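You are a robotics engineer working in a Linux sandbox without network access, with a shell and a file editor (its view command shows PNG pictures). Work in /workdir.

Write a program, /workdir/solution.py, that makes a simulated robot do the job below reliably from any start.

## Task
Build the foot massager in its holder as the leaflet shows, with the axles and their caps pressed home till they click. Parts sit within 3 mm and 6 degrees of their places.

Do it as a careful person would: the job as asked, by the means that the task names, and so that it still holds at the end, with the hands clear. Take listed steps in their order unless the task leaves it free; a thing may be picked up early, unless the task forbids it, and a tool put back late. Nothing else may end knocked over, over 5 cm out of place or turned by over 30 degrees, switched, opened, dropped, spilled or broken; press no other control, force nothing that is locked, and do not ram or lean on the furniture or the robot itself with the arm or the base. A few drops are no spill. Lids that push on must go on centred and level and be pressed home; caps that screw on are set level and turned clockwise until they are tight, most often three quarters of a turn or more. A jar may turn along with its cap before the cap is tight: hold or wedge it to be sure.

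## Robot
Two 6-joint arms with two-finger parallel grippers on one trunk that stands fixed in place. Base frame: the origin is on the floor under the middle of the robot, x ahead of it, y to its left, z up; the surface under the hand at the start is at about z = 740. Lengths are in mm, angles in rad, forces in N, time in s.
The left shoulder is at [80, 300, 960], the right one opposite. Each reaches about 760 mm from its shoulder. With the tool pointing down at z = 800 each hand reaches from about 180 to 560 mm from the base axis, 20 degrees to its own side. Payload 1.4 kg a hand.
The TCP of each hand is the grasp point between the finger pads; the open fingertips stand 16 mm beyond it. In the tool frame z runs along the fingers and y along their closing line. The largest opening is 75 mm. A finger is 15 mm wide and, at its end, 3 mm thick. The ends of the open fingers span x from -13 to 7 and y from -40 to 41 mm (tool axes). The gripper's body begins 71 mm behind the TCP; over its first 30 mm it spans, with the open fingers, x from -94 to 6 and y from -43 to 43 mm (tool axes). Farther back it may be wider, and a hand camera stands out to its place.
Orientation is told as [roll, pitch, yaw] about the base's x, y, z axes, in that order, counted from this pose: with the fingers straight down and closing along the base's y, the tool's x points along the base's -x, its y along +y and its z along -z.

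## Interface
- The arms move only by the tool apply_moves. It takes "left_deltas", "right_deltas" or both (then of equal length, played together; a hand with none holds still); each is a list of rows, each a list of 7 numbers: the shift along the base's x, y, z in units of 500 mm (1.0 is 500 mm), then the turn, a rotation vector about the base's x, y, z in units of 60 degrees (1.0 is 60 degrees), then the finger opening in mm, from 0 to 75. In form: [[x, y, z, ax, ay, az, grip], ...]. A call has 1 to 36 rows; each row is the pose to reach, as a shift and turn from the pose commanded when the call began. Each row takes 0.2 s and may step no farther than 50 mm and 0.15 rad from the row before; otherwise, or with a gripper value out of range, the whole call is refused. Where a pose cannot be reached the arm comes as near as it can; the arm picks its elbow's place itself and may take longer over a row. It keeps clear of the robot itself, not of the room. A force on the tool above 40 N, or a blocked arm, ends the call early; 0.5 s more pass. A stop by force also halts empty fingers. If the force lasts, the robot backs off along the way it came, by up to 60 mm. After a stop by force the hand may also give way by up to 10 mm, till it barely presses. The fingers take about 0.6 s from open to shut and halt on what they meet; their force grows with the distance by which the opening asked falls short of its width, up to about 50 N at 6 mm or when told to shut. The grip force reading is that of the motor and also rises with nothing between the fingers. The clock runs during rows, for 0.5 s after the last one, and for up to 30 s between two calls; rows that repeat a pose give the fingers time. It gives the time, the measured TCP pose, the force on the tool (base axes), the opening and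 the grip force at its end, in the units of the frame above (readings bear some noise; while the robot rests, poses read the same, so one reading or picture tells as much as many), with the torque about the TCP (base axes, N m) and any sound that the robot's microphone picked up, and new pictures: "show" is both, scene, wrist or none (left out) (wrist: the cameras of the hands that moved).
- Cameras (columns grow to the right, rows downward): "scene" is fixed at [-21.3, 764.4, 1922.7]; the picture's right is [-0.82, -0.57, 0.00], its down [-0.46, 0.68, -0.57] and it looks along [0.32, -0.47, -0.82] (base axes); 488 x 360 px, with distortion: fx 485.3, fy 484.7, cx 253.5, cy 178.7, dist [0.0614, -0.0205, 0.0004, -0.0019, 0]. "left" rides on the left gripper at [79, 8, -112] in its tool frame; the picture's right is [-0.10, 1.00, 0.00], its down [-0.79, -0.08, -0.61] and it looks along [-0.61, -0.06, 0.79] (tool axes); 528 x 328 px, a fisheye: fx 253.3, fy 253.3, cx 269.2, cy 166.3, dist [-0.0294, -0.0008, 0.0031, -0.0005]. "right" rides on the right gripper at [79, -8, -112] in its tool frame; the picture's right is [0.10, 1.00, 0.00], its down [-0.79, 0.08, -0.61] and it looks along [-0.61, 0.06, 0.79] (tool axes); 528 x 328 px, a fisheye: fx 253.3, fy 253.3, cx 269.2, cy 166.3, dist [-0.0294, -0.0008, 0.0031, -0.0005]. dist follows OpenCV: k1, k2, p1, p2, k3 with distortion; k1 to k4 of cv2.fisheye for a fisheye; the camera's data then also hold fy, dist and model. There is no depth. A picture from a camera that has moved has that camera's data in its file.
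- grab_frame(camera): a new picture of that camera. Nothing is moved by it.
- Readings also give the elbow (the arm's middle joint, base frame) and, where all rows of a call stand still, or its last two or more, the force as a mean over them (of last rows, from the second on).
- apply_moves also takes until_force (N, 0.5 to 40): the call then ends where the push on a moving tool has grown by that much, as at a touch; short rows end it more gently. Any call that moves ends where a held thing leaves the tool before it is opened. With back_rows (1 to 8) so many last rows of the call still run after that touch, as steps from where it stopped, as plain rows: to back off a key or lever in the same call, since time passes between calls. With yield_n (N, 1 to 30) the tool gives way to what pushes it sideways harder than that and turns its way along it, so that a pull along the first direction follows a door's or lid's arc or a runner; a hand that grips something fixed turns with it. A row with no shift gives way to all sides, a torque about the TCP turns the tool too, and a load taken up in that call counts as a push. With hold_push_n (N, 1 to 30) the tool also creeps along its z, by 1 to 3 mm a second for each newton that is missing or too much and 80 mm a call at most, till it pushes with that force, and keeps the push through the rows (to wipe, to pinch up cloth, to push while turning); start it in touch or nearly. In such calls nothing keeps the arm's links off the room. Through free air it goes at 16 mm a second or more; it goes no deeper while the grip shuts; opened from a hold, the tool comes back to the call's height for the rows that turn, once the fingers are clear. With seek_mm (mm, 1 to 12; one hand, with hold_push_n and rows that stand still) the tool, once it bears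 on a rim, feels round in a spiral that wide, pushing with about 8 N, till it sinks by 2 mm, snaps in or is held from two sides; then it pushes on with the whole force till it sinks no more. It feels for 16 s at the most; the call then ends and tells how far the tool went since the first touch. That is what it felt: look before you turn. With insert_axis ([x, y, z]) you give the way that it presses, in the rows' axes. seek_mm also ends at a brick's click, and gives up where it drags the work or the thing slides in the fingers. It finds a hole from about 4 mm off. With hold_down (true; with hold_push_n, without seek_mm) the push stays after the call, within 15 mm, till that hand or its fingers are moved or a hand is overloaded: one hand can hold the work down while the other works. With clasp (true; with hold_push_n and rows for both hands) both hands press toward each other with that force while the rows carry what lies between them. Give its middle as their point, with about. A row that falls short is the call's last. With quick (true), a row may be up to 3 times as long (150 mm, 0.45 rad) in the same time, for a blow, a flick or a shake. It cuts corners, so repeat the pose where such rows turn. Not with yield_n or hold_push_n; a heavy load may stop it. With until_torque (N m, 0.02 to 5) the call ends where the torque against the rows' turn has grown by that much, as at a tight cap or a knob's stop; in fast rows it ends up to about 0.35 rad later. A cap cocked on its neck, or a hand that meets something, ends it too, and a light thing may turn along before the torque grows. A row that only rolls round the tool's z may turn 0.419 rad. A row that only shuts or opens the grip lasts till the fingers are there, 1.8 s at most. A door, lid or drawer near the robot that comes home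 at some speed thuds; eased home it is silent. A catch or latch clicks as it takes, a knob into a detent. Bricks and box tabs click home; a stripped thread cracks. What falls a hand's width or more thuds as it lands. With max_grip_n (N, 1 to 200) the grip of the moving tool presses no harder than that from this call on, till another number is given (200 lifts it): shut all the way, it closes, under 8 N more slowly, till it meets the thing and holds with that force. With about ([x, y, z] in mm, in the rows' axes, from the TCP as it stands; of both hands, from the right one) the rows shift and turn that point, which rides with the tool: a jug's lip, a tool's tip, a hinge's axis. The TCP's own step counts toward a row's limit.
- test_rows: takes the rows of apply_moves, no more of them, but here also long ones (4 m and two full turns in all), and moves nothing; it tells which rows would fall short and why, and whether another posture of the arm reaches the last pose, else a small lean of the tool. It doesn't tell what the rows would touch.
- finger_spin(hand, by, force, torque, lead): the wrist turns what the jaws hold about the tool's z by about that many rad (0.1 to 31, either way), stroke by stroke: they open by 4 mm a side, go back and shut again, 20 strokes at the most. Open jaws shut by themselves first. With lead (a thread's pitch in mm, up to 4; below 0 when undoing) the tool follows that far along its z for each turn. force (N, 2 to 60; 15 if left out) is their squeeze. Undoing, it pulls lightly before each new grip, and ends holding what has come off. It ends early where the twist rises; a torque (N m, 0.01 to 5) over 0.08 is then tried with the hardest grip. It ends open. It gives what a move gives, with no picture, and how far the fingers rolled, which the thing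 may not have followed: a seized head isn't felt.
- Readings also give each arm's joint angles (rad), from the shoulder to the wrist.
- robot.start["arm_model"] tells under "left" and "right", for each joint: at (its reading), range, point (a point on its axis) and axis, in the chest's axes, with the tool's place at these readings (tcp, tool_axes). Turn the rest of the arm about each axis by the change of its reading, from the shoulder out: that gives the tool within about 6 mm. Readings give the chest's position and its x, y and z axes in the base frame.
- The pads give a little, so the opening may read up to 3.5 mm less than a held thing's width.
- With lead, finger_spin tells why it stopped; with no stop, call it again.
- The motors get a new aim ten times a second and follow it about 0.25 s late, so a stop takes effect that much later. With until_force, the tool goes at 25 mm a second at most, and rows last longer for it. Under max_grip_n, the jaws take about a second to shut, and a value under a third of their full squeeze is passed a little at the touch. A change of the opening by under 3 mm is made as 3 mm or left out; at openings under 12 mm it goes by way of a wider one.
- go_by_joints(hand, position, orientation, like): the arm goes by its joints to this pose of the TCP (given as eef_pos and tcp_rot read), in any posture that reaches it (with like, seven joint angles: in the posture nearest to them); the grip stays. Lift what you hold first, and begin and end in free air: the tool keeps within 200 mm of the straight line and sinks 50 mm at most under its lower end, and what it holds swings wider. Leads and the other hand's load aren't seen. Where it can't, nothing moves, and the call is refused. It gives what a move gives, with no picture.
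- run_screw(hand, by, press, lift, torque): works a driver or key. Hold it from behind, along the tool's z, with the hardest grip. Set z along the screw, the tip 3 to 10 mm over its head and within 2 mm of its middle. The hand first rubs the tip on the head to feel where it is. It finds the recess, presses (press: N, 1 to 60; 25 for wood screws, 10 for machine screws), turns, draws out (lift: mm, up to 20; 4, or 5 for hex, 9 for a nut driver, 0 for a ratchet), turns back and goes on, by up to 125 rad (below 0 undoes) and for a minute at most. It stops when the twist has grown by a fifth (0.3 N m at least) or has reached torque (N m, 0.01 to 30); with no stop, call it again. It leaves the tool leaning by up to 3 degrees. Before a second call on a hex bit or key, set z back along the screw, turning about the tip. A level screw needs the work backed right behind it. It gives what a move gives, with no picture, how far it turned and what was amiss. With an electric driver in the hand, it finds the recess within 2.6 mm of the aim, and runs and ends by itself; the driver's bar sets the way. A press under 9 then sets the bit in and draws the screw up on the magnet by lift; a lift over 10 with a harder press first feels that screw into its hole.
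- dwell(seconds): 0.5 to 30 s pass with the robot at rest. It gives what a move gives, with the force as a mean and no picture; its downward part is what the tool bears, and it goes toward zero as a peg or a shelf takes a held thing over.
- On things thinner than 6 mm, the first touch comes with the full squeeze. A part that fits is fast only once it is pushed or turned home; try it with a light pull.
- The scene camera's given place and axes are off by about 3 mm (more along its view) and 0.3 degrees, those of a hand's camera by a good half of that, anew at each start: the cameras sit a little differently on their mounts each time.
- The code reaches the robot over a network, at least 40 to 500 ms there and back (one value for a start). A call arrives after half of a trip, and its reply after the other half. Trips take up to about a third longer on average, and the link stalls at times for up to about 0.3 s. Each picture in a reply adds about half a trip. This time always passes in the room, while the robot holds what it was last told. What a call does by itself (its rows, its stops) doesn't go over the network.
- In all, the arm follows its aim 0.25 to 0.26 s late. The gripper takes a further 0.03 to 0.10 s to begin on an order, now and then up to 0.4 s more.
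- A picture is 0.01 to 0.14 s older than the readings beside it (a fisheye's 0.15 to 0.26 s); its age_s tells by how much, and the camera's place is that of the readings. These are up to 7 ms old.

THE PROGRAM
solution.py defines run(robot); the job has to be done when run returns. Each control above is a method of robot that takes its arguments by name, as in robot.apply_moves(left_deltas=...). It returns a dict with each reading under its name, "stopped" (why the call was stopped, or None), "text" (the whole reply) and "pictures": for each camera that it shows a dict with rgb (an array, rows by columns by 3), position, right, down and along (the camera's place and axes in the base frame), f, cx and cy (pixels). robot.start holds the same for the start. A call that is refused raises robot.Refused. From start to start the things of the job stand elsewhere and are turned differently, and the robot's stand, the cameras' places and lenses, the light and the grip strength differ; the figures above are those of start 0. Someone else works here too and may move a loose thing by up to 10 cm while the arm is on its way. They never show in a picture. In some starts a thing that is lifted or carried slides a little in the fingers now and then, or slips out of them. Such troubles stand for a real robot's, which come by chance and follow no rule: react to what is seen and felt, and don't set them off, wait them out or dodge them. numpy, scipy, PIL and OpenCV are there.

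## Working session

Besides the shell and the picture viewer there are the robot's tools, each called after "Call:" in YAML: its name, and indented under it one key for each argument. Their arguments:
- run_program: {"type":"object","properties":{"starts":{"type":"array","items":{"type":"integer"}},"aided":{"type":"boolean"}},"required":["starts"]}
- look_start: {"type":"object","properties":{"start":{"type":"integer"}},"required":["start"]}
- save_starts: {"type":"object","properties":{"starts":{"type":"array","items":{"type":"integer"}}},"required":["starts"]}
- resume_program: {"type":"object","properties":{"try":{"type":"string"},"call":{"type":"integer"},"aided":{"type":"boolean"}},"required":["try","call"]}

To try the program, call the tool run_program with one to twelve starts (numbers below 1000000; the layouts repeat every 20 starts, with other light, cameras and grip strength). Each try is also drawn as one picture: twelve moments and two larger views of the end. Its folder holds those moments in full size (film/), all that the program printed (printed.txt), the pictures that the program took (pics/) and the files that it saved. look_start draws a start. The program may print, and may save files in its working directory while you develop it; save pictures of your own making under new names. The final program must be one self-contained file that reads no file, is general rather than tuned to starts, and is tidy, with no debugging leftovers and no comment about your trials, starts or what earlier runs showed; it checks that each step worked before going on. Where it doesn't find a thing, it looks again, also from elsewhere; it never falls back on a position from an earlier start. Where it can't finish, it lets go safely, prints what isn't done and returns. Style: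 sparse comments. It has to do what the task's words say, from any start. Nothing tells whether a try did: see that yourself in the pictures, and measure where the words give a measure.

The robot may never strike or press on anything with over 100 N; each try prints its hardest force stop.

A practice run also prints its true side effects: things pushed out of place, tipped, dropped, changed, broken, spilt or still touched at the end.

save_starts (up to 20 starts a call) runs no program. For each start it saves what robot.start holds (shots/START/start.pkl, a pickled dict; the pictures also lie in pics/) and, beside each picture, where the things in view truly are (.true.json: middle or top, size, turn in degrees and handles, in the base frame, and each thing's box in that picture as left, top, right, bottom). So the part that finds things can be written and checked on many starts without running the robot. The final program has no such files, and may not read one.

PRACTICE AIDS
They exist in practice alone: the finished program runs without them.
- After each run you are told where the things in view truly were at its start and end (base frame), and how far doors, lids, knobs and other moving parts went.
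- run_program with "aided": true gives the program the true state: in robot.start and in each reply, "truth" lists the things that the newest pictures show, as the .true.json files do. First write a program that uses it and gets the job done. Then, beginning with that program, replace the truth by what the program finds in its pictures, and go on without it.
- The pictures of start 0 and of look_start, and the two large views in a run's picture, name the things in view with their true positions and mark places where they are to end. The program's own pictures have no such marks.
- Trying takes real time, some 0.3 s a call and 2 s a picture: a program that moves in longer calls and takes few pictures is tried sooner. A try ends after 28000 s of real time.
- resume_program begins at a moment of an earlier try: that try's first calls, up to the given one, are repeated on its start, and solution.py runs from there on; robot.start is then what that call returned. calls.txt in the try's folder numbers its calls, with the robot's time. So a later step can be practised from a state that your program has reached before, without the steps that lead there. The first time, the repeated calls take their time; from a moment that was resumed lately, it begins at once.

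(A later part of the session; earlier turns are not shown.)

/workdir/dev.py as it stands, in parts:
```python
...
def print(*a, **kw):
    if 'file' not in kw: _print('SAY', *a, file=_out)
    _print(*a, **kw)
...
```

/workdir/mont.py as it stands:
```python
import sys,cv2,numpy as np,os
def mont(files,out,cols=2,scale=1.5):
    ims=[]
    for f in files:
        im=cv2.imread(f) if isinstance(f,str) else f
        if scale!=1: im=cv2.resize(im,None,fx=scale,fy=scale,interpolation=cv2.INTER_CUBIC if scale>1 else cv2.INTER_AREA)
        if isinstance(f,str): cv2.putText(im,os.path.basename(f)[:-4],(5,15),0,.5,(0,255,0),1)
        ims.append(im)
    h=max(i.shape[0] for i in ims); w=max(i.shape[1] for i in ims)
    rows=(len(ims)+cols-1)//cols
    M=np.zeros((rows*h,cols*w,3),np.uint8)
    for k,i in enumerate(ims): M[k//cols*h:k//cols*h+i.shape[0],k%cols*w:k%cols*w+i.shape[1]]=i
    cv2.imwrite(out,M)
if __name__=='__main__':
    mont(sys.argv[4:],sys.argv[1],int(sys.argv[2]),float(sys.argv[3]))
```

Call:
run_program:
  starts: [73,74,76,77,78]

```text
start 73: the program ran to its end; ended at 1248 s after 717 calls; force stops 0; side effects: none; picture: runs/060_start73/film.png
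truly, at the start (base frame, mm): ribbed roller middle [482.0, 170.0, 761.0], turned 60.0 degrees; knobbed roller middle [579.0, -81.0, 761.0], turned 89.0 degrees; ribbed roller middle [468.0, 38.0, 761.0], turned 36.0 degrees; knobbed roller middle [355.0, -360.0, 761.0], turned -163.0 degrees; ribbed roller middle [591.0, 238.0, 761.0], turned 109.0 degrees; knobbed roller middle [327.0, 227.0, 761.0], turned -35.0 degrees; middle rail middle [333.0, -284.0, 747.0], turned 179.0 degrees; knobbed roller middle [633.0, -196.0, 761.0], turned -134.0 degrees; ribbed roller middle [603.0, 121.0, 761.0], turned -166.0 degrees; knobbed roller middle [350.0, -142.0, 761.0], turned 128.0 degrees; ribbed roller middle [603.0, -535.0, 761.0], turned -150.0 degrees; knobbed roller middle [600.0, 52.0, 761.0], turned 73.0 degrees; ribbed roller middle [555.0, -282.0, 761.0], turned 104.0 degrees; end board middle [345.0, 45.0, 749.0], turned -69.0 degrees; wooden axle middle [494.0, -371.0, 860.0], turned -95.0 degrees; wooden axle middle [490.0, -419.0, 860.0], turned -95.0 degrees
truly, at the end (base frame, mm): ribbed roller middle [480.0, -150.0, 827.0], turned 71.0 degrees; knobbed roller middle [480.0, -150.0, 925.0], turned 100.0 degrees; ribbed roller middle [479.0, -104.0, 785.0], turned 39.0 degrees; knobbed roller middle [479.0, -196.0, 827.0], turned -49.0 degrees; ribbed roller middle [479.0, -196.0, 925.0], turned 55.0 degrees; knobbed roller middle [480.0, -150.0, 785.0], turned -28.0 degrees; middle rail middle [479.0, -151.0, 855.0], turned -91.0 degrees; knobbed roller middle [480.0, -104.0, 883.0], turned -133.0 degrees; ribbed roller middle [480.0, -104.0, 925.0], turned 174.0 degrees; knobbed roller middle [480.0, -104.0, 827.0], turned -134.0 degrees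; ribbed roller middle [479.0, -196.0, 785.0], turned -71.0 degrees; knobbed roller middle [479.0, -196.0, 883.0], turned 114.0 degrees; ribbed roller middle [479.0, -150.0, 883.0], turned 147.0 degrees; end board middle [479.0, -150.0, 955.0], turned -90.0 degrees; axle cap middle [479.0, -196.0, 973.0], turned -13.0 degrees; axle cap middle [479.0, -150.0, 973.0], turned -100.0 degrees
The massager is built.

start 74: the program ran to its end; ended at 1138 s after 698 calls; force stops 0; side effects: none; picture: runs/060_start74/film.png
truly, at the start (base frame, mm): ribbed roller middle [542.0, 27.0, 761.0], turned 5.0 degrees; knobbed roller middle [479.0, -60.0, 761.0], turned -180.0 degrees; ribbed roller middle [280.0, 203.0, 761.0], turned -149.0 degrees; knobbed roller middle [221.0, -199.0, 761.0], turned -74.0 degrees; ribbed roller middle [406.0, 230.0, 761.0], turned 178.0 degrees; knobbed roller middle [499.0, 106.0, 761.0], turned -36.0 degrees; middle rail middle [237.0, 24.0, 747.0], turned 128.0 degrees; knobbed roller middle [306.0, -166.0, 761.0], turned 130.0 degrees; ribbed roller middle [463.0, 309.0, 761.0], turned -42.0 degrees; knobbed roller middle [595.0, -231.0, 761.0], turned 93.0 degrees; ribbed roller middle [236.0, -132.0, 761.0], turned 94.0 degrees; knobbed roller middle [520.0, 240.0, 761.0], turned 160.0 degrees; ribbed roller middle [487.0, 406.0, 761.0], turned 60.0 degrees; end board middle [342.0, 368.0, 749.0], turned 106.0 degrees; wooden axle middle [479.0, -148.0, 860.0], turned -91.0 degrees; wooden axle middle [478.0, -196.0, 860.0], turned -91.0 degrees
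truly, at the end (base frame, mm): ribbed roller middle [380.0, 95.0, 925.0], turned 32.0 degrees; knobbed roller middle [380.0, 4.0, 883.0], turned 152.0 degrees; ribbed roller middle [380.0, 4.0, 785.0], turned -178.0 degrees; knobbed roller middle [380.0, 49.0, 925.0], turned -26.0 degrees; ribbed roller middle [380.0, 49.0, 883.0], turned 175.0 degrees; knobbed roller middle [380.0, 3.0, 827.0], turned -26.0 degrees; middle rail middle [380.0, 49.0, 855.0], turned 91.0 degrees; knobbed roller middle [380.0, 95.0, 883.0], turned 125.0 degrees; ribbed roller middle [379.0, 49.0, 827.0], turned -139.0 degrees; knobbed roller middle [379.0, 96.0, 827.0], turned 102.0 degrees; ribbed roller middle [380.0, 3.0, 925.0], turned 114.0 degrees; knobbed roller middle [380.0, 50.0, 785.0], turned 136.0 degrees; ribbed roller middle [380.0, 96.0, 785.0], turned 46.0 degrees; end board middle [380.0, 50.0, 955.0], turned 90.0 degrees; axle cap middle [380.0, 96.0, 973.0], turned 31.0 degrees; axle cap middle [380.0, 4.0, 973.0], turned 129.0 degrees
The massager is built.

start 76: the program ran to its end; ended at 1282 s after 757 calls; force stops 0; side effects: none; picture: runs/060_start76/film.png
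truly, at the start (base frame, mm): ribbed roller middle [626.0, 301.0, 761.0], turned -119.0 degrees; knobbed roller middle [546.0, -105.0, 761.0], turned 150.0 degrees; ribbed roller middle [294.0, -107.0, 761.0], turned 52.0 degrees; knobbed roller middle [442.0, -306.0, 761.0], turned 89.0 degrees; ribbed roller middle [482.0, 172.0, 761.0], turned 17.0 degrees; knobbed roller middle [509.0, 273.0, 761.0], turned 151.0 degrees; middle rail middle [338.0, 72.0, 747.0], turned -98.0 degrees; knobbed roller middle [324.0, -347.0, 761.0], turned -147.0 degrees; ribbed roller middle [415.0, 203.0, 761.0], turned -10.0 degrees; knobbed roller middle [557.0, -8.0, 761.0], turned -57.0 degrees; ribbed roller middle [314.0, -268.0, 761.0], turned 164.0 degrees; knobbed roller middle [567.0, 182.0, 761.0], turned 123.0 degrees; ribbed roller middle [534.0, 84.0, 761.0], turned -91.0 degrees; end board middle [312.0, 249.0, 749.0], turned -61.0 degrees; wooden axle middle [518.0, -222.0, 860.0], turned -84.0 degrees; wooden axle middle [523.0, -270.0, 860.0], turned -84.0 degrees
truly, at the end (base frame, mm): ribbed roller middle [430.0, 45.0, 785.0], turned -155.0 degrees; knobbed roller middle [429.0, -46.0, 827.0], turned -162.0 degrees; ribbed roller middle [429.0, -46.0, 785.0], turned 30.0 degrees; knobbed roller middle [429.0, -47.0, 883.0], turned 139.0 degrees; ribbed roller middle [429.0, 0.0, 827.0], turned -19.0 degrees; knobbed roller middle [429.0, -1.0, 785.0], turned 106.0 degrees; middle rail middle [429.0, 0.0, 855.0], turned -90.0 degrees; knobbed roller middle [430.0, -1.0, 925.0], turned 1.0 degrees; ribbed roller middle [429.0, -1.0, 883.0], turned -133.0 degrees; knobbed roller middle [430.0, 45.0, 883.0], turned -68.0 degrees; ribbed roller middle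 [429.0, 45.0, 925.0], turned 172.0 degrees; knobbed roller middle [430.0, 46.0, 827.0], turned 51.0 degrees; ribbed roller middle [430.0, -47.0, 925.0], turned -59.0 degrees; end board middle [429.0, -1.0, 955.0], turned -90.0 degrees; axle cap middle [430.0, 45.0, 973.0], turned 135.0 degrees; axle cap middle [429.0, -1.0, 973.0], turned -153.0 degrees
The massager is built.

start 77: the program ran to its end; ended at 1401 s after 814 calls; force stops 0; side effects: none; picture: runs/060_start77/film.png
truly, at the start (base frame, mm): ribbed roller middle [590.0, 69.0, 761.0], turned 74.0 degrees; knobbed roller middle [571.0, -4.0, 761.0], turned -88.0 degrees; ribbed roller middle [511.0, 487.0, 761.0], turned -21.0 degrees; knobbed roller middle [667.0, -305.0, 761.0], turned -178.0 degrees; ribbed roller middle [448.0, 252.0, 761.0], turned -107.0 degrees; knobbed roller middle [627.0, 249.0, 761.0], turned 22.0 degrees; middle rail middle [314.0, 97.0, 747.0], turned 86.0 degrees; knobbed roller middle [380.0, -249.0, 761.0], turned 157.0 degrees; ribbed roller middle [442.0, 376.0, 761.0], turned -171.0 degrees; knobbed roller middle [363.0, -318.0, 761.0], turned 155.0 degrees; ribbed roller middle [447.0, -291.0, 761.0], turned -64.0 degrees; knobbed roller middle [608.0, 146.0, 761.0], turned 157.0 degrees; ribbed roller middle [538.0, 269.0, 761.0], turned -59.0 degrees; end board middle [325.0, 296.0, 749.0], turned 97.0 degrees; wooden axle middle [584.0, -169.0, 860.0], turned -95.0 degrees; wooden axle middle [579.0, -217.0, 860.0], turned -95.0 degrees
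truly, at the end (base frame, mm): ribbed roller middle [479.0, 3.0, 925.0], turned 70.0 degrees; knobbed roller middle [479.0, 49.0, 925.0], turned -125.0 degrees; ribbed roller middle [479.0, 3.0, 785.0], turned -70.0 degrees; knobbed roller middle [479.0, 3.0, 827.0], turned -111.0 degrees; ribbed roller middle [479.0, 49.0, 827.0], turned -99.0 degrees; knobbed roller middle [480.0, 95.0, 827.0], turned -10.0 degrees; middle rail middle [479.0, 49.0, 855.0], turned 89.0 degrees; knobbed roller middle [480.0, 95.0, 883.0], turned 165.0 degrees; ribbed roller middle [479.0, 49.0, 883.0], turned 163.0 degrees; knobbed roller middle [479.0, 3.0, 883.0], turned -75.0 degrees; ribbed roller middle [480.0, 95.0, 925.0], turned -55.0 degrees; knobbed roller middle [479.0, 50.0, 785.0], turned 142.0 degrees; ribbed roller middle [480.0, 95.0, 785.0], turned -126.0 degrees; end board middle [480.0, 48.0, 955.0], turned 89.0 degrees; axle cap middle [479.0, 3.0, 973.0], turned -3.0 degrees; axle cap middle [480.0, 49.0, 973.0], turned -110.0 degrees
The massager is built.

start 78: the program ran to its end; ended at 1185 s after 701 calls; force stops 0; side effects: none; picture: runs/060_start78/film.png
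truly, at the start (base frame, mm): ribbed roller middle [321.0, -175.0, 761.0], turned 68.0 degrees; knobbed roller middle [576.0, -245.0, 761.0], turned -178.0 degrees; ribbed roller middle [567.0, -88.0, 761.0], turned -51.0 degrees; knobbed roller middle [371.0, -469.0, 761.0], turned -178.0 degrees; ribbed roller middle [393.0, 189.0, 761.0], turned -72.0 degrees; knobbed roller middle [537.0, 131.0, 761.0], turned -76.0 degrees; middle rail middle [250.0, -148.0, 747.0], turned 85.0 degrees; knobbed roller middle [276.0, -457.0, 761.0], turned 160.0 degrees; ribbed roller middle [345.0, -103.0, 761.0], turned 37.0 degrees; knobbed roller middle [524.0, -163.0, 761.0], turned -169.0 degrees; ribbed roller middle [393.0, -301.0, 761.0], turned 117.0 degrees; knobbed roller middle [243.0, 255.0, 761.0], turned 174.0 degrees; ribbed roller middle [436.0, 274.0, 761.0], turned 150.0 degrees; end board middle [269.0, 99.0, 749.0], turned -142.0 degrees; wooden axle middle [520.0, -310.0, 860.0], turned -87.0 degrees; wooden axle middle [522.0, -358.0, 860.0], turned -87.0 degrees
truly, at the end (base frame, mm): ribbed roller middle [429.0, -101.0, 883.0], turned 41.0 degrees; knobbed roller middle [429.0, -146.0, 827.0], turned -164.0 degrees; ribbed roller middle [430.0, -55.0, 925.0], turned -52.0 degrees; knobbed roller middle [429.0, -55.0, 827.0], turned -31.0 degrees; ribbed roller middle [429.0, -55.0, 785.0], turned -83.0 degrees; knobbed roller middle [429.0, -101.0, 785.0], turned -151.0 degrees; middle rail middle [429.0, -100.0, 855.0], turned 90.0 degrees; knobbed roller middle [429.0, -55.0, 883.0], turned -31.0 degrees; ribbed roller middle [430.0, -147.0, 925.0], turned 73.0 degrees; knobbed roller middle [429.0, -101.0, 925.0], turned 158.0 degrees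; ribbed roller middle [430.0, -147.0, 785.0], turned 109.0 degrees; knobbed roller middle [430.0, -147.0, 883.0], turned 141.0 degrees; ribbed roller middle [429.0, -101.0, 827.0], turned 166.0 degrees; end board middle [429.0, -101.0, 955.0], turned 90.0 degrees; axle cap middle [429.0, -147.0, 973.0], turned -149.0 degrees; axle cap middle [429.0, -55.0, 973.0], turned -55.0 degrees
Trying again: the ribbed roller is not where it was.
The massager is built.
```

```bash
cd /workdir && ls runs/060_start73/film && python3 -c "
import cv2; print(cv2.imread('runs/060_start73/film.png').shape)"
```

```text
00_0s.png
01_50s.png
02_104s.png
03_166s.png
04_260s.png
05_394s.png
06_590s.png
07_686s.png
08_786s.png
09_926s.png
10_1081s.png
11_1248s.png
(1000, 1280, 3)
```

View /workdir/runs/060_start73/film.png

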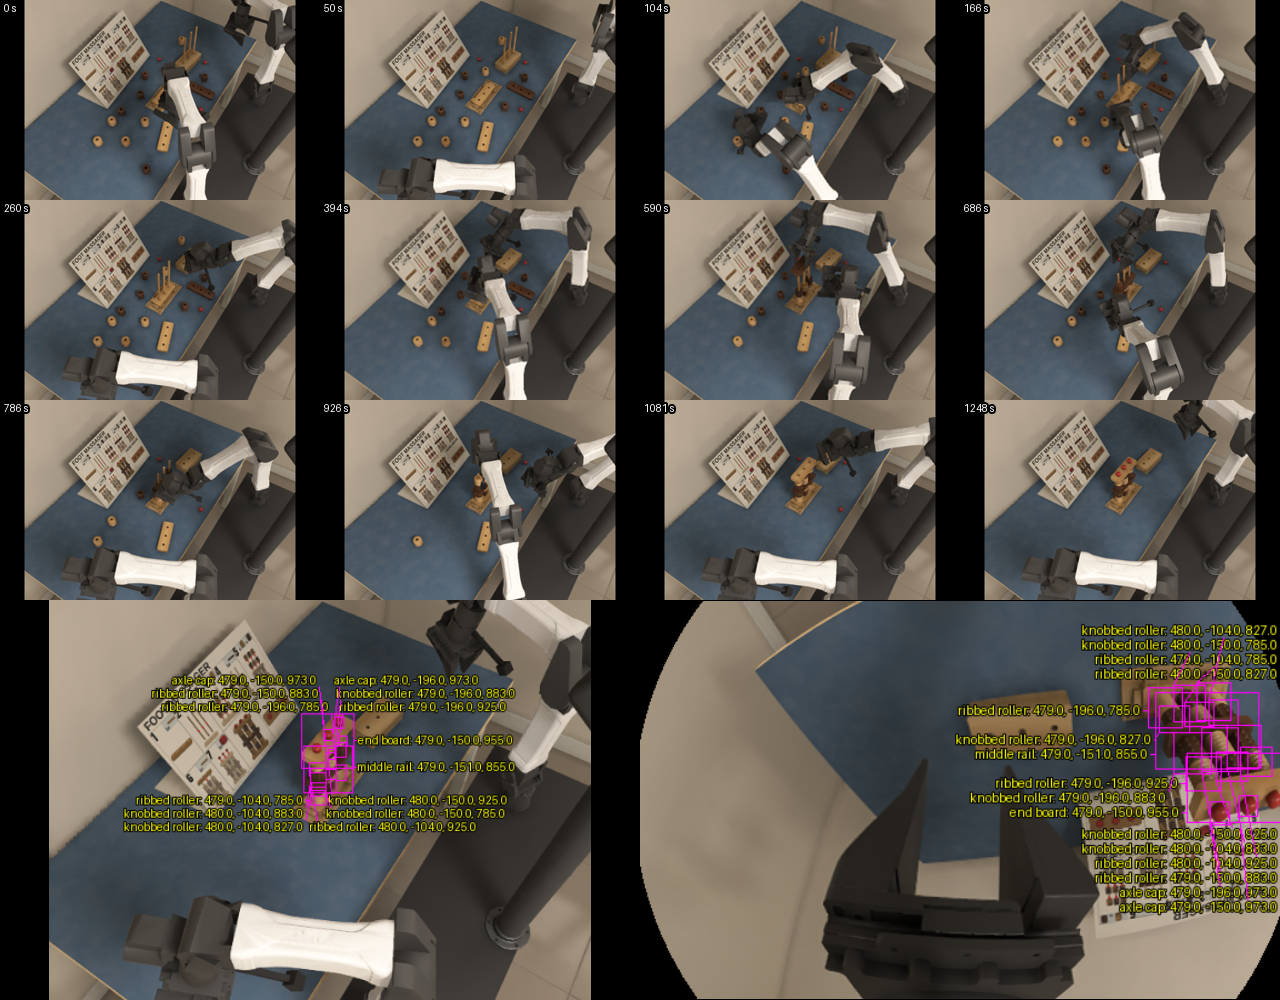

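```bash
cd /workdir && cat > ends.py <<'EOF'
import sys,glob,os,cv2
from mont import mont
ims=[]
for d in sorted(sum((glob.glob('runs/%03d_start*'%int(r)) for r in sys.argv[1:]),[])):
    f=max(glob.glob(d+'/pics/*.png'),key=lambda f:int(os.path.basename(f).split('_')[0]))
    im=cv2.rotate(cv2.imread(f),cv2.ROTATE_180); cv2.putText(im,d[5:],(5,15),0,.5,(0,255,0),1); ims.append(im)
mont(ims,'v/a.png',3,1)
EOF
python3 ends.py 60
```

```text
(no output)
```

View /workdir/v/a.png

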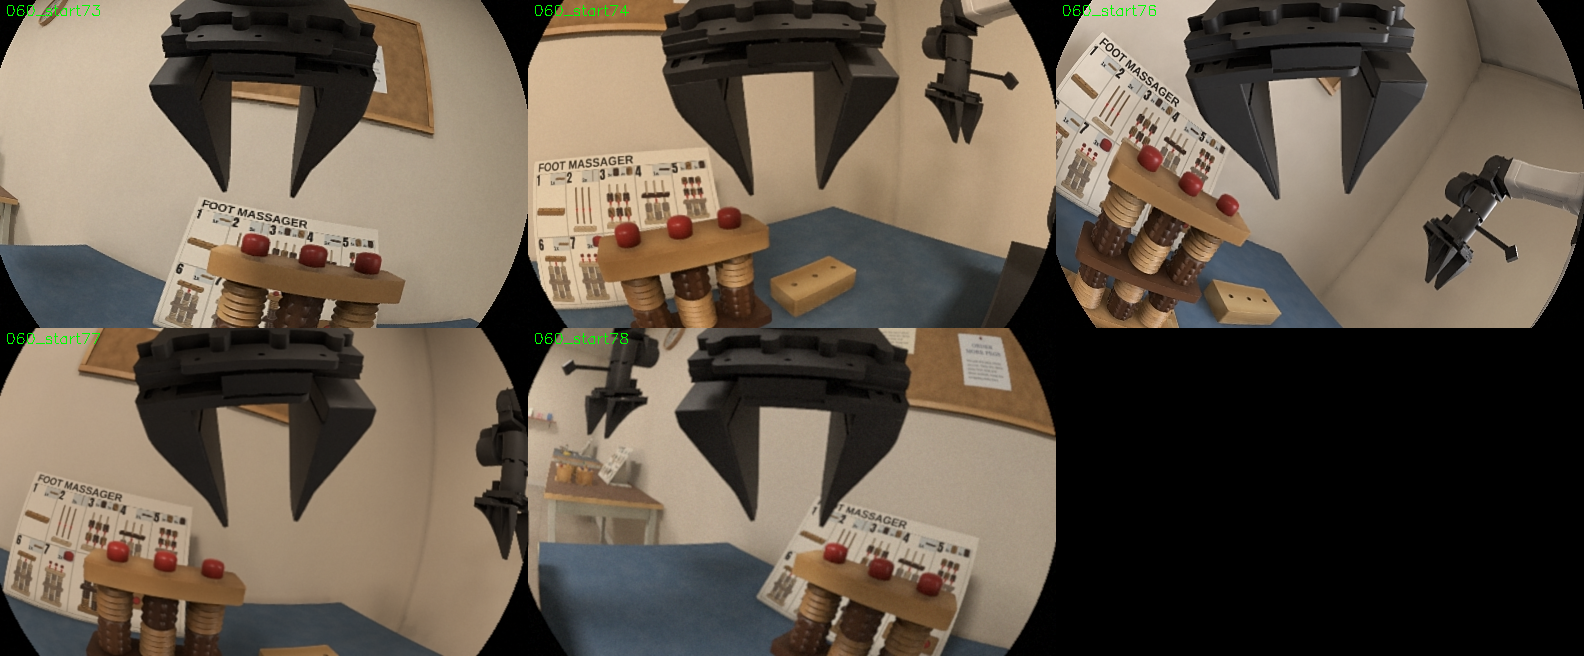

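Call:
run_program:
  starts: [79,80,81,83,84]

```text
start 79: the program ran to its end; ended at 1149 s after 701 calls; force stops 0; side effects: none; picture: runs/061_start79/film.png
truly, at the start (base frame, mm): ribbed roller middle [244.0, -112.0, 761.0], turned 70.0 degrees; knobbed roller middle [496.0, -292.0, 761.0], turned 179.0 degrees; ribbed roller middle [579.0, 158.0, 761.0], turned -9.0 degrees; knobbed roller middle [295.0, -178.0, 761.0], turned 174.0 degrees; ribbed roller middle [484.0, 129.0, 761.0], turned -81.0 degrees; knobbed roller middle [413.0, 222.0, 761.0], turned 63.0 degrees; middle rail middle [513.0, 44.0, 747.0], turned -11.0 degrees; knobbed roller middle [628.0, -578.0, 761.0], turned 128.0 degrees; ribbed roller middle [359.0, -157.0, 761.0], turned -34.0 degrees; knobbed roller middle [364.0, -452.0, 761.0], turned -92.0 degrees; ribbed roller middle [619.0, -206.0, 761.0], turned -17.0 degrees; knobbed roller middle [585.0, 235.0, 761.0], turned -54.0 degrees; ribbed roller middle [643.0, -144.0, 761.0], turned -80.0 degrees; end board middle [345.0, 83.0, 749.0], turned -102.0 degrees; wooden axle middle [639.0, -377.0, 860.0], turned -98.0 degrees; wooden axle middle [632.0, -424.0, 860.0], turned -98.0 degrees
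truly, at the end (base frame, mm): ribbed roller middle [479.0, -150.0, 883.0], turned 31.0 degrees; knobbed roller middle [479.0, -197.0, 883.0], turned 154.0 degrees; ribbed roller middle [479.0, -104.0, 925.0], turned -63.0 degrees; knobbed roller middle [479.0, -104.0, 883.0], turned -175.0 degrees; ribbed roller middle [479.0, -104.0, 785.0], turned -77.0 degrees; knobbed roller middle [479.0, -197.0, 827.0], turned 75.0 degrees; middle rail middle [479.0, -151.0, 855.0], turned 90.0 degrees; knobbed roller middle [479.0, -104.0, 827.0], turned -143.0 degrees; ribbed roller middle [480.0, -150.0, 827.0], turned -2.0 degrees; knobbed roller middle [479.0, -150.0, 785.0], turned 57.0 degrees; ribbed roller middle [479.0, -196.0, 785.0], turned -32.0 degrees; knobbed roller middle [479.0, -150.0, 925.0], turned -80.0 degrees; ribbed roller middle [479.0, -196.0, 925.0], turned -87.0 degrees; end board middle [479.0, -151.0, 955.0], turned -90.0 degrees; axle cap middle [479.0, -151.0, 973.0], turned -124.0 degrees; axle cap middle [479.0, -197.0, 973.0], turned 74.0 degrees
The massager is built.

start 80: the program ran to its end; ended at 1453 s after 770 calls; force stops 0; side effects: none; picture: runs/061_start80/film.png
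truly, at the start (base frame, mm): ribbed roller middle [486.0, 265.0, 761.0], turned -11.0 degrees; knobbed roller middle [502.0, 104.0, 761.0], turned -90.0 degrees; ribbed roller middle [475.0, 340.0, 761.0], turned -34.0 degrees; knobbed roller middle [539.0, -27.0, 761.0], turned 24.0 degrees; ribbed roller middle [400.0, 318.0, 761.0], turned -130.0 degrees; knobbed roller middle [559.0, 263.0, 761.0], turned 91.0 degrees; middle rail middle [312.0, 171.0, 747.0], turned 74.0 degrees; knobbed roller middle [468.0, -54.0, 761.0], turned 85.0 degrees; ribbed roller middle [501.0, 477.0, 761.0], turned -17.0 degrees; knobbed roller middle [243.0, -188.0, 761.0], turned 52.0 degrees; ribbed roller middle [307.0, -154.0, 761.0], turned 75.0 degrees; knobbed roller middle [520.0, 183.0, 761.0], turned 90.0 degrees; ribbed roller middle [544.0, 363.0, 761.0], turned -7.0 degrees; end board middle [329.0, 449.0, 749.0], turned -78.0 degrees; wooden axle middle [395.0, -167.0, 860.0], turned -82.0 degrees; wooden axle middle [401.0, -215.0, 860.0], turned -82.0 degrees
truly, at the end (base frame, mm): ribbed roller middle [430.0, 99.0, 827.0], turned -7.0 degrees; knobbed roller middle [429.0, 99.0, 785.0], turned -136.0 degrees; ribbed roller middle [430.0, 99.0, 883.0], turned -138.0 degrees; knobbed roller middle [429.0, 53.0, 827.0], turned 65.0 degrees; ribbed roller middle [430.0, 146.0, 925.0], turned -125.0 degrees; knobbed roller middle [430.0, 145.0, 827.0], turned 32.0 degrees; middle rail middle [430.0, 99.0, 855.0], turned 89.0 degrees; knobbed roller middle [429.0, 53.0, 883.0], turned 60.0 degrees; ribbed roller middle [430.0, 146.0, 785.0], turned -116.0 degrees; knobbed roller middle [430.0, 146.0, 883.0], turned 132.0 degrees; ribbed roller middle [430.0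, 53.0, 925.0], turned 87.0 degrees; knobbed roller middle [430.0, 100.0, 925.0], turned 80.0 degrees; ribbed roller middle [430.0, 53.0, 785.0], turned -98.0 degrees; end board middle [429.0, 99.0, 955.0], turned 89.0 degrees; axle cap middle [430.0, 145.0, 973.0], turned -102.0 degrees; axle cap middle [430.0, 99.0, 973.0], turned 138.0 degrees
The massager is built.

start 81: the program ran to its end; ended at 1154 s after 666 calls; force stops 0; side effects: none; picture: runs/061_start81/film.png
truly, at the start (base frame, mm): ribbed roller middle [584.0, 98.0, 761.0], turned 13.0 degrees; knobbed roller middle [259.0, 201.0, 761.0], turned 36.0 degrees; ribbed roller middle [580.0, 187.0, 761.0], turned 168.0 degrees; knobbed roller middle [245.0, -144.0, 761.0], turned 73.0 degrees; ribbed roller middle [469.0, 243.0, 761.0], turned 173.0 degrees; knobbed roller middle [388.0, 305.0, 761.0], turned -28.0 degrees; middle rail middle [279.0, 64.0, 747.0], turned -134.0 degrees; knobbed roller middle [430.0, -114.0, 761.0], turned 96.0 degrees; ribbed roller middle [604.0, 253.0, 761.0], turned 9.0 degrees; knobbed roller middle [550.0, -56.0, 761.0], turned -81.0 degrees; ribbed roller middle [310.0, -175.0, 761.0], turned 87.0 degrees; knobbed roller middle [550.0, 435.0, 761.0], turned -11.0 degrees; ribbed roller middle [381.0, 375.0, 761.0], turned -72.0 degrees; end board middle [261.0, 432.0, 749.0], turned -67.0 degrees; wooden axle middle [534.0, -151.0, 860.0], turned -58.0 degrees; wooden axle middle [559.0, -192.0, 860.0], turned -58.0 degrees
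truly, at the end (base frame, mm): ribbed roller middle [429.0, 146.0, 925.0], turned 36.0 degrees; knobbed roller middle [429.0, 54.0, 827.0], turned 26.0 degrees; ribbed roller middle [429.0, 100.0, 883.0], turned 157.0 degrees; knobbed roller middle [430.0, 54.0, 883.0], turned 151.0 degrees; ribbed roller middle [429.0, 54.0, 925.0], turned -157.0 degrees; knobbed roller middle [429.0, 146.0, 883.0], turned -5.0 degrees; middle rail middle [429.0, 100.0, 855.0], turned -90.0 degrees; knobbed roller middle [429.0, 146.0, 827.0], turned 92.0 degrees; ribbed roller middle [429.0, 100.0, 827.0], turned -124.0 degrees; knobbed roller middle [429.0, 100.0, 925.0], turned -83.0 degrees; ribbed roller middle [430.0, 146.0, 785.0], turned 78.0 degrees; knobbed roller middle [430.0, 100.0, 785.0], turned -66.0 degrees; ribbed roller middle [429.0, 54.0, 785.0], turned -74.0 degrees; end board middle [429.0, 100.0, 955.0], turned 90.0 degrees; axle cap middle [429.0, 100.0, 973.0], turned -56.0 degrees; axle cap middle [429.0, 146.0, 973.0], turned -60.0 degrees
The massager is built.

start 83: the program ran to its end; ended at 1305 s after 753 calls; force stops 0; side effects: none; picture: runs/061_start83/film.png
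truly, at the start (base frame, mm): ribbed roller middle [395.0, 218.0, 761.0], turned -116.0 degrees; knobbed roller middle [352.0, -389.0, 761.0], turned 58.0 degrees; ribbed roller middle [535.0, -47.0, 761.0], turned 46.0 degrees; knobbed roller middle [545.0, -269.0, 761.0], turned 57.0 degrees; ribbed roller middle [270.0, 295.0, 761.0], turned 82.0 degrees; knobbed roller middle [462.0, 91.0, 761.0], turned -109.0 degrees; middle rail middle [282.0, -159.0, 747.0], turned 171.0 degrees; knobbed roller middle [467.0, -360.0, 761.0], turned 43.0 degrees; ribbed roller middle [570.0, 53.0, 761.0], turned -115.0 degrees; knobbed roller middle [405.0, -552.0, 761.0], turned 143.0 degrees; ribbed roller middle [245.0, -273.0, 761.0], turned 156.0 degrees; knobbed roller middle [511.0, 207.0, 761.0], turned 25.0 degrees; ribbed roller middle [565.0, -165.0, 761.0], turned -37.0 degrees; end board middle [289.0, 132.0, 749.0], turned -102.0 degrees; wooden axle middle [569.0, -350.0, 860.0], turned -79.0 degrees; wooden axle middle [578.0, -397.0, 860.0], turned -79.0 degrees
truly, at the end (base frame, mm): ribbed roller middle [430.0, -147.0, 785.0], turned -122.0 degrees; knobbed roller middle [430.0, -101.0, 925.0], turned 80.0 degrees; ribbed roller middle [429.0, -147.0, 925.0], turned 60.0 degrees; knobbed roller middle [429.0, -101.0, 785.0], turned 146.0 degrees; ribbed roller middle [430.0, -102.0, 883.0], turned 95.0 degrees; knobbed roller middle [430.0, -147.0, 827.0], turned -84.0 degrees; middle rail middle [430.0, -101.0, 855.0], turned 90.0 degrees; knobbed roller middle [430.0, -147.0, 883.0], turned 44.0 degrees; ribbed roller middle [430.0, -101.0, 827.0], turned -141.0 degrees; knobbed roller middle [430.0, -55.0, 883.0], turned -146.0 degrees; ribbed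 roller middle [430.0, -56.0, 925.0], turned -146.0 degrees; knobbed roller middle [429.0, -55.0, 827.0], turned -49.0 degrees; ribbed roller middle [430.0, -55.0, 785.0], turned -11.0 degrees; end board middle [430.0, -102.0, 955.0], turned -90.0 degrees; axle cap middle [430.0, -101.0, 973.0], turned 125.0 degrees; axle cap middle [430.0, -147.0, 973.0], turned 137.0 degrees
Trying again: the axles lean too far for the rail.
The massager is built.

start 84: the program ran to its end; ended at 1292 s after 708 calls; force stops 0; side effects: none; picture: runs/061_start84/film.png
truly, at the start (base frame, mm): ribbed roller middle [460.0, 92.0, 761.0], turned -59.0 degrees; knobbed roller middle [368.0, -384.0, 761.0], turned 82.0 degrees; ribbed roller middle [501.0, 167.0, 761.0], turned 113.0 degrees; knobbed roller middle [526.0, -256.0, 761.0], turned -128.0 degrees; ribbed roller middle [508.0, 280.0, 761.0], turned -136.0 degrees; knobbed roller middle [535.0, 76.0, 761.0], turned -149.0 degrees; middle rail middle [291.0, -10.0, 747.0], turned -139.0 degrees; knobbed roller middle [259.0, -180.0, 761.0], turned -86.0 degrees; ribbed roller middle [564.0, 151.0, 761.0], turned 165.0 degrees; knobbed roller middle [260.0, -390.0, 761.0], turned 113.0 degrees; ribbed roller middle [362.0, -294.0, 761.0], turned -41.0 degrees; knobbed roller middle [541.0, -66.0, 761.0], turned -6.0 degrees; ribbed roller middle [574.0, -170.0, 761.0], turned -97.0 degrees; end board middle [277.0, 177.0, 749.0], turned -98.0 degrees; wooden axle middle [548.0, -355.0, 860.0], turned -113.0 degrees; wooden axle middle [530.0, -399.0, 860.0], turned -113.0 degrees
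truly, at the end (base frame, mm): ribbed roller middle [429.0, -146.0, 785.0], turned -7.0 degrees; knobbed roller middle [430.0, -55.0, 827.0], turned -144.0 degrees; ribbed roller middle [429.0, -100.0, 883.0], turned 41.0 degrees; knobbed roller middle [429.0, -101.0, 785.0], turned -114.0 degrees; ribbed roller middle [429.0, -146.0, 925.0], turned -169.0 degrees; knobbed roller middle [429.0, -146.0, 827.0], turned -77.0 degrees; middle rail middle [429.0, -100.0, 855.0], turned -90.0 degrees; knobbed roller middle [430.0, -55.0, 883.0], turned -56.0 degrees; ribbed roller middle [430.0, -54.0, 925.0], turned 90.0 degrees; knobbed roller middle [430.0, -100.0, 925.0], turned -83.0 degrees; ribbed roller middle [430.0, -100.0, 827.0], turned 90.0 degrees; knobbed roller middle [429.0, -147.0, 883.0], turned 10.0 degrees; ribbed roller middle [430.0, -55.0, 785.0], turned -59.0 degrees; end board middle [430.0, -100.0, 955.0], turned -91.0 degrees; axle cap middle [429.0, -146.0, 973.0], turned -78.0 degrees; axle cap middle [430.0, -100.0, 973.0], turned -101.0 degrees
The massager is built.
```

```bash
cd /workdir && python3 ends.py 61 && cmp solution.py final_060.py && cmp solution.py runs/061_start84/solution.py && echo same && grep -n "open(\|pickle\|truth\|print(\|imwrite\|time\.\|TODO" solution.py; sed -n 1,22p solution.py; python3 -m pyflakes solution.py 2>&1 | head; grep -n "#" solution.py
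```

```text
same
2189:            print(f"Trying again: {trouble}.")
2274:        print(f"Giving up: {trouble}.")
2277:    print("Not fitted: " + "; ".join(undone) + "." if undone else "The massager is built.")
"""Builds the foot massager: axles, rollers, rail, rollers, end board and caps, as the leaflet shows."""
import contextlib
import functools
import itertools

import cv2
import numpy as np
from scipy.spatial.distance import cdist
from scipy.spatial.transform import Rotation

TABLE = 740.0
UP = np.array([0.0, 0.0, 1.0])
DOWN = np.diag([-1.0, 1.0, -1.0])


class Trouble(Exception):
    """A step did not work."""


class Blocked(Trouble):
    """An arm finds no free way."""

python3.13: No module named pyflakes
115:# Each kind has its origin in the middle of its underside. A block is (half length, half width, corner, bottom, top).
165:# The robot's shelf, trunk and shoulders, with the margin that it keeps.
361:# What the motors do not tell: joint zeros, tool place and turn, base place and tilt, sag, and play.
1107:        # The holder and the stand have much the same outline; missing axles show that one was taken for the other.
1345:# The leaflet's steps: what goes on the three axles, and how high above the base board.
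1353:# At the edge of its reach the hand takes a board leaning sideways by this much, but only to set it down nearer.
1405:# Far from the robot a board can only be fitted with the fingers nearly level, a hold that the table does not allow.
1641:# Slacks and spreads: three shifts in mm and three turns in rad.
1651:# The room above the table that the axles or the leaflet may take up.
1781:        # What has been missed at this place before may have toppled there.
2112:            # What slips out over its place may fall into it; the next look will tell.
```

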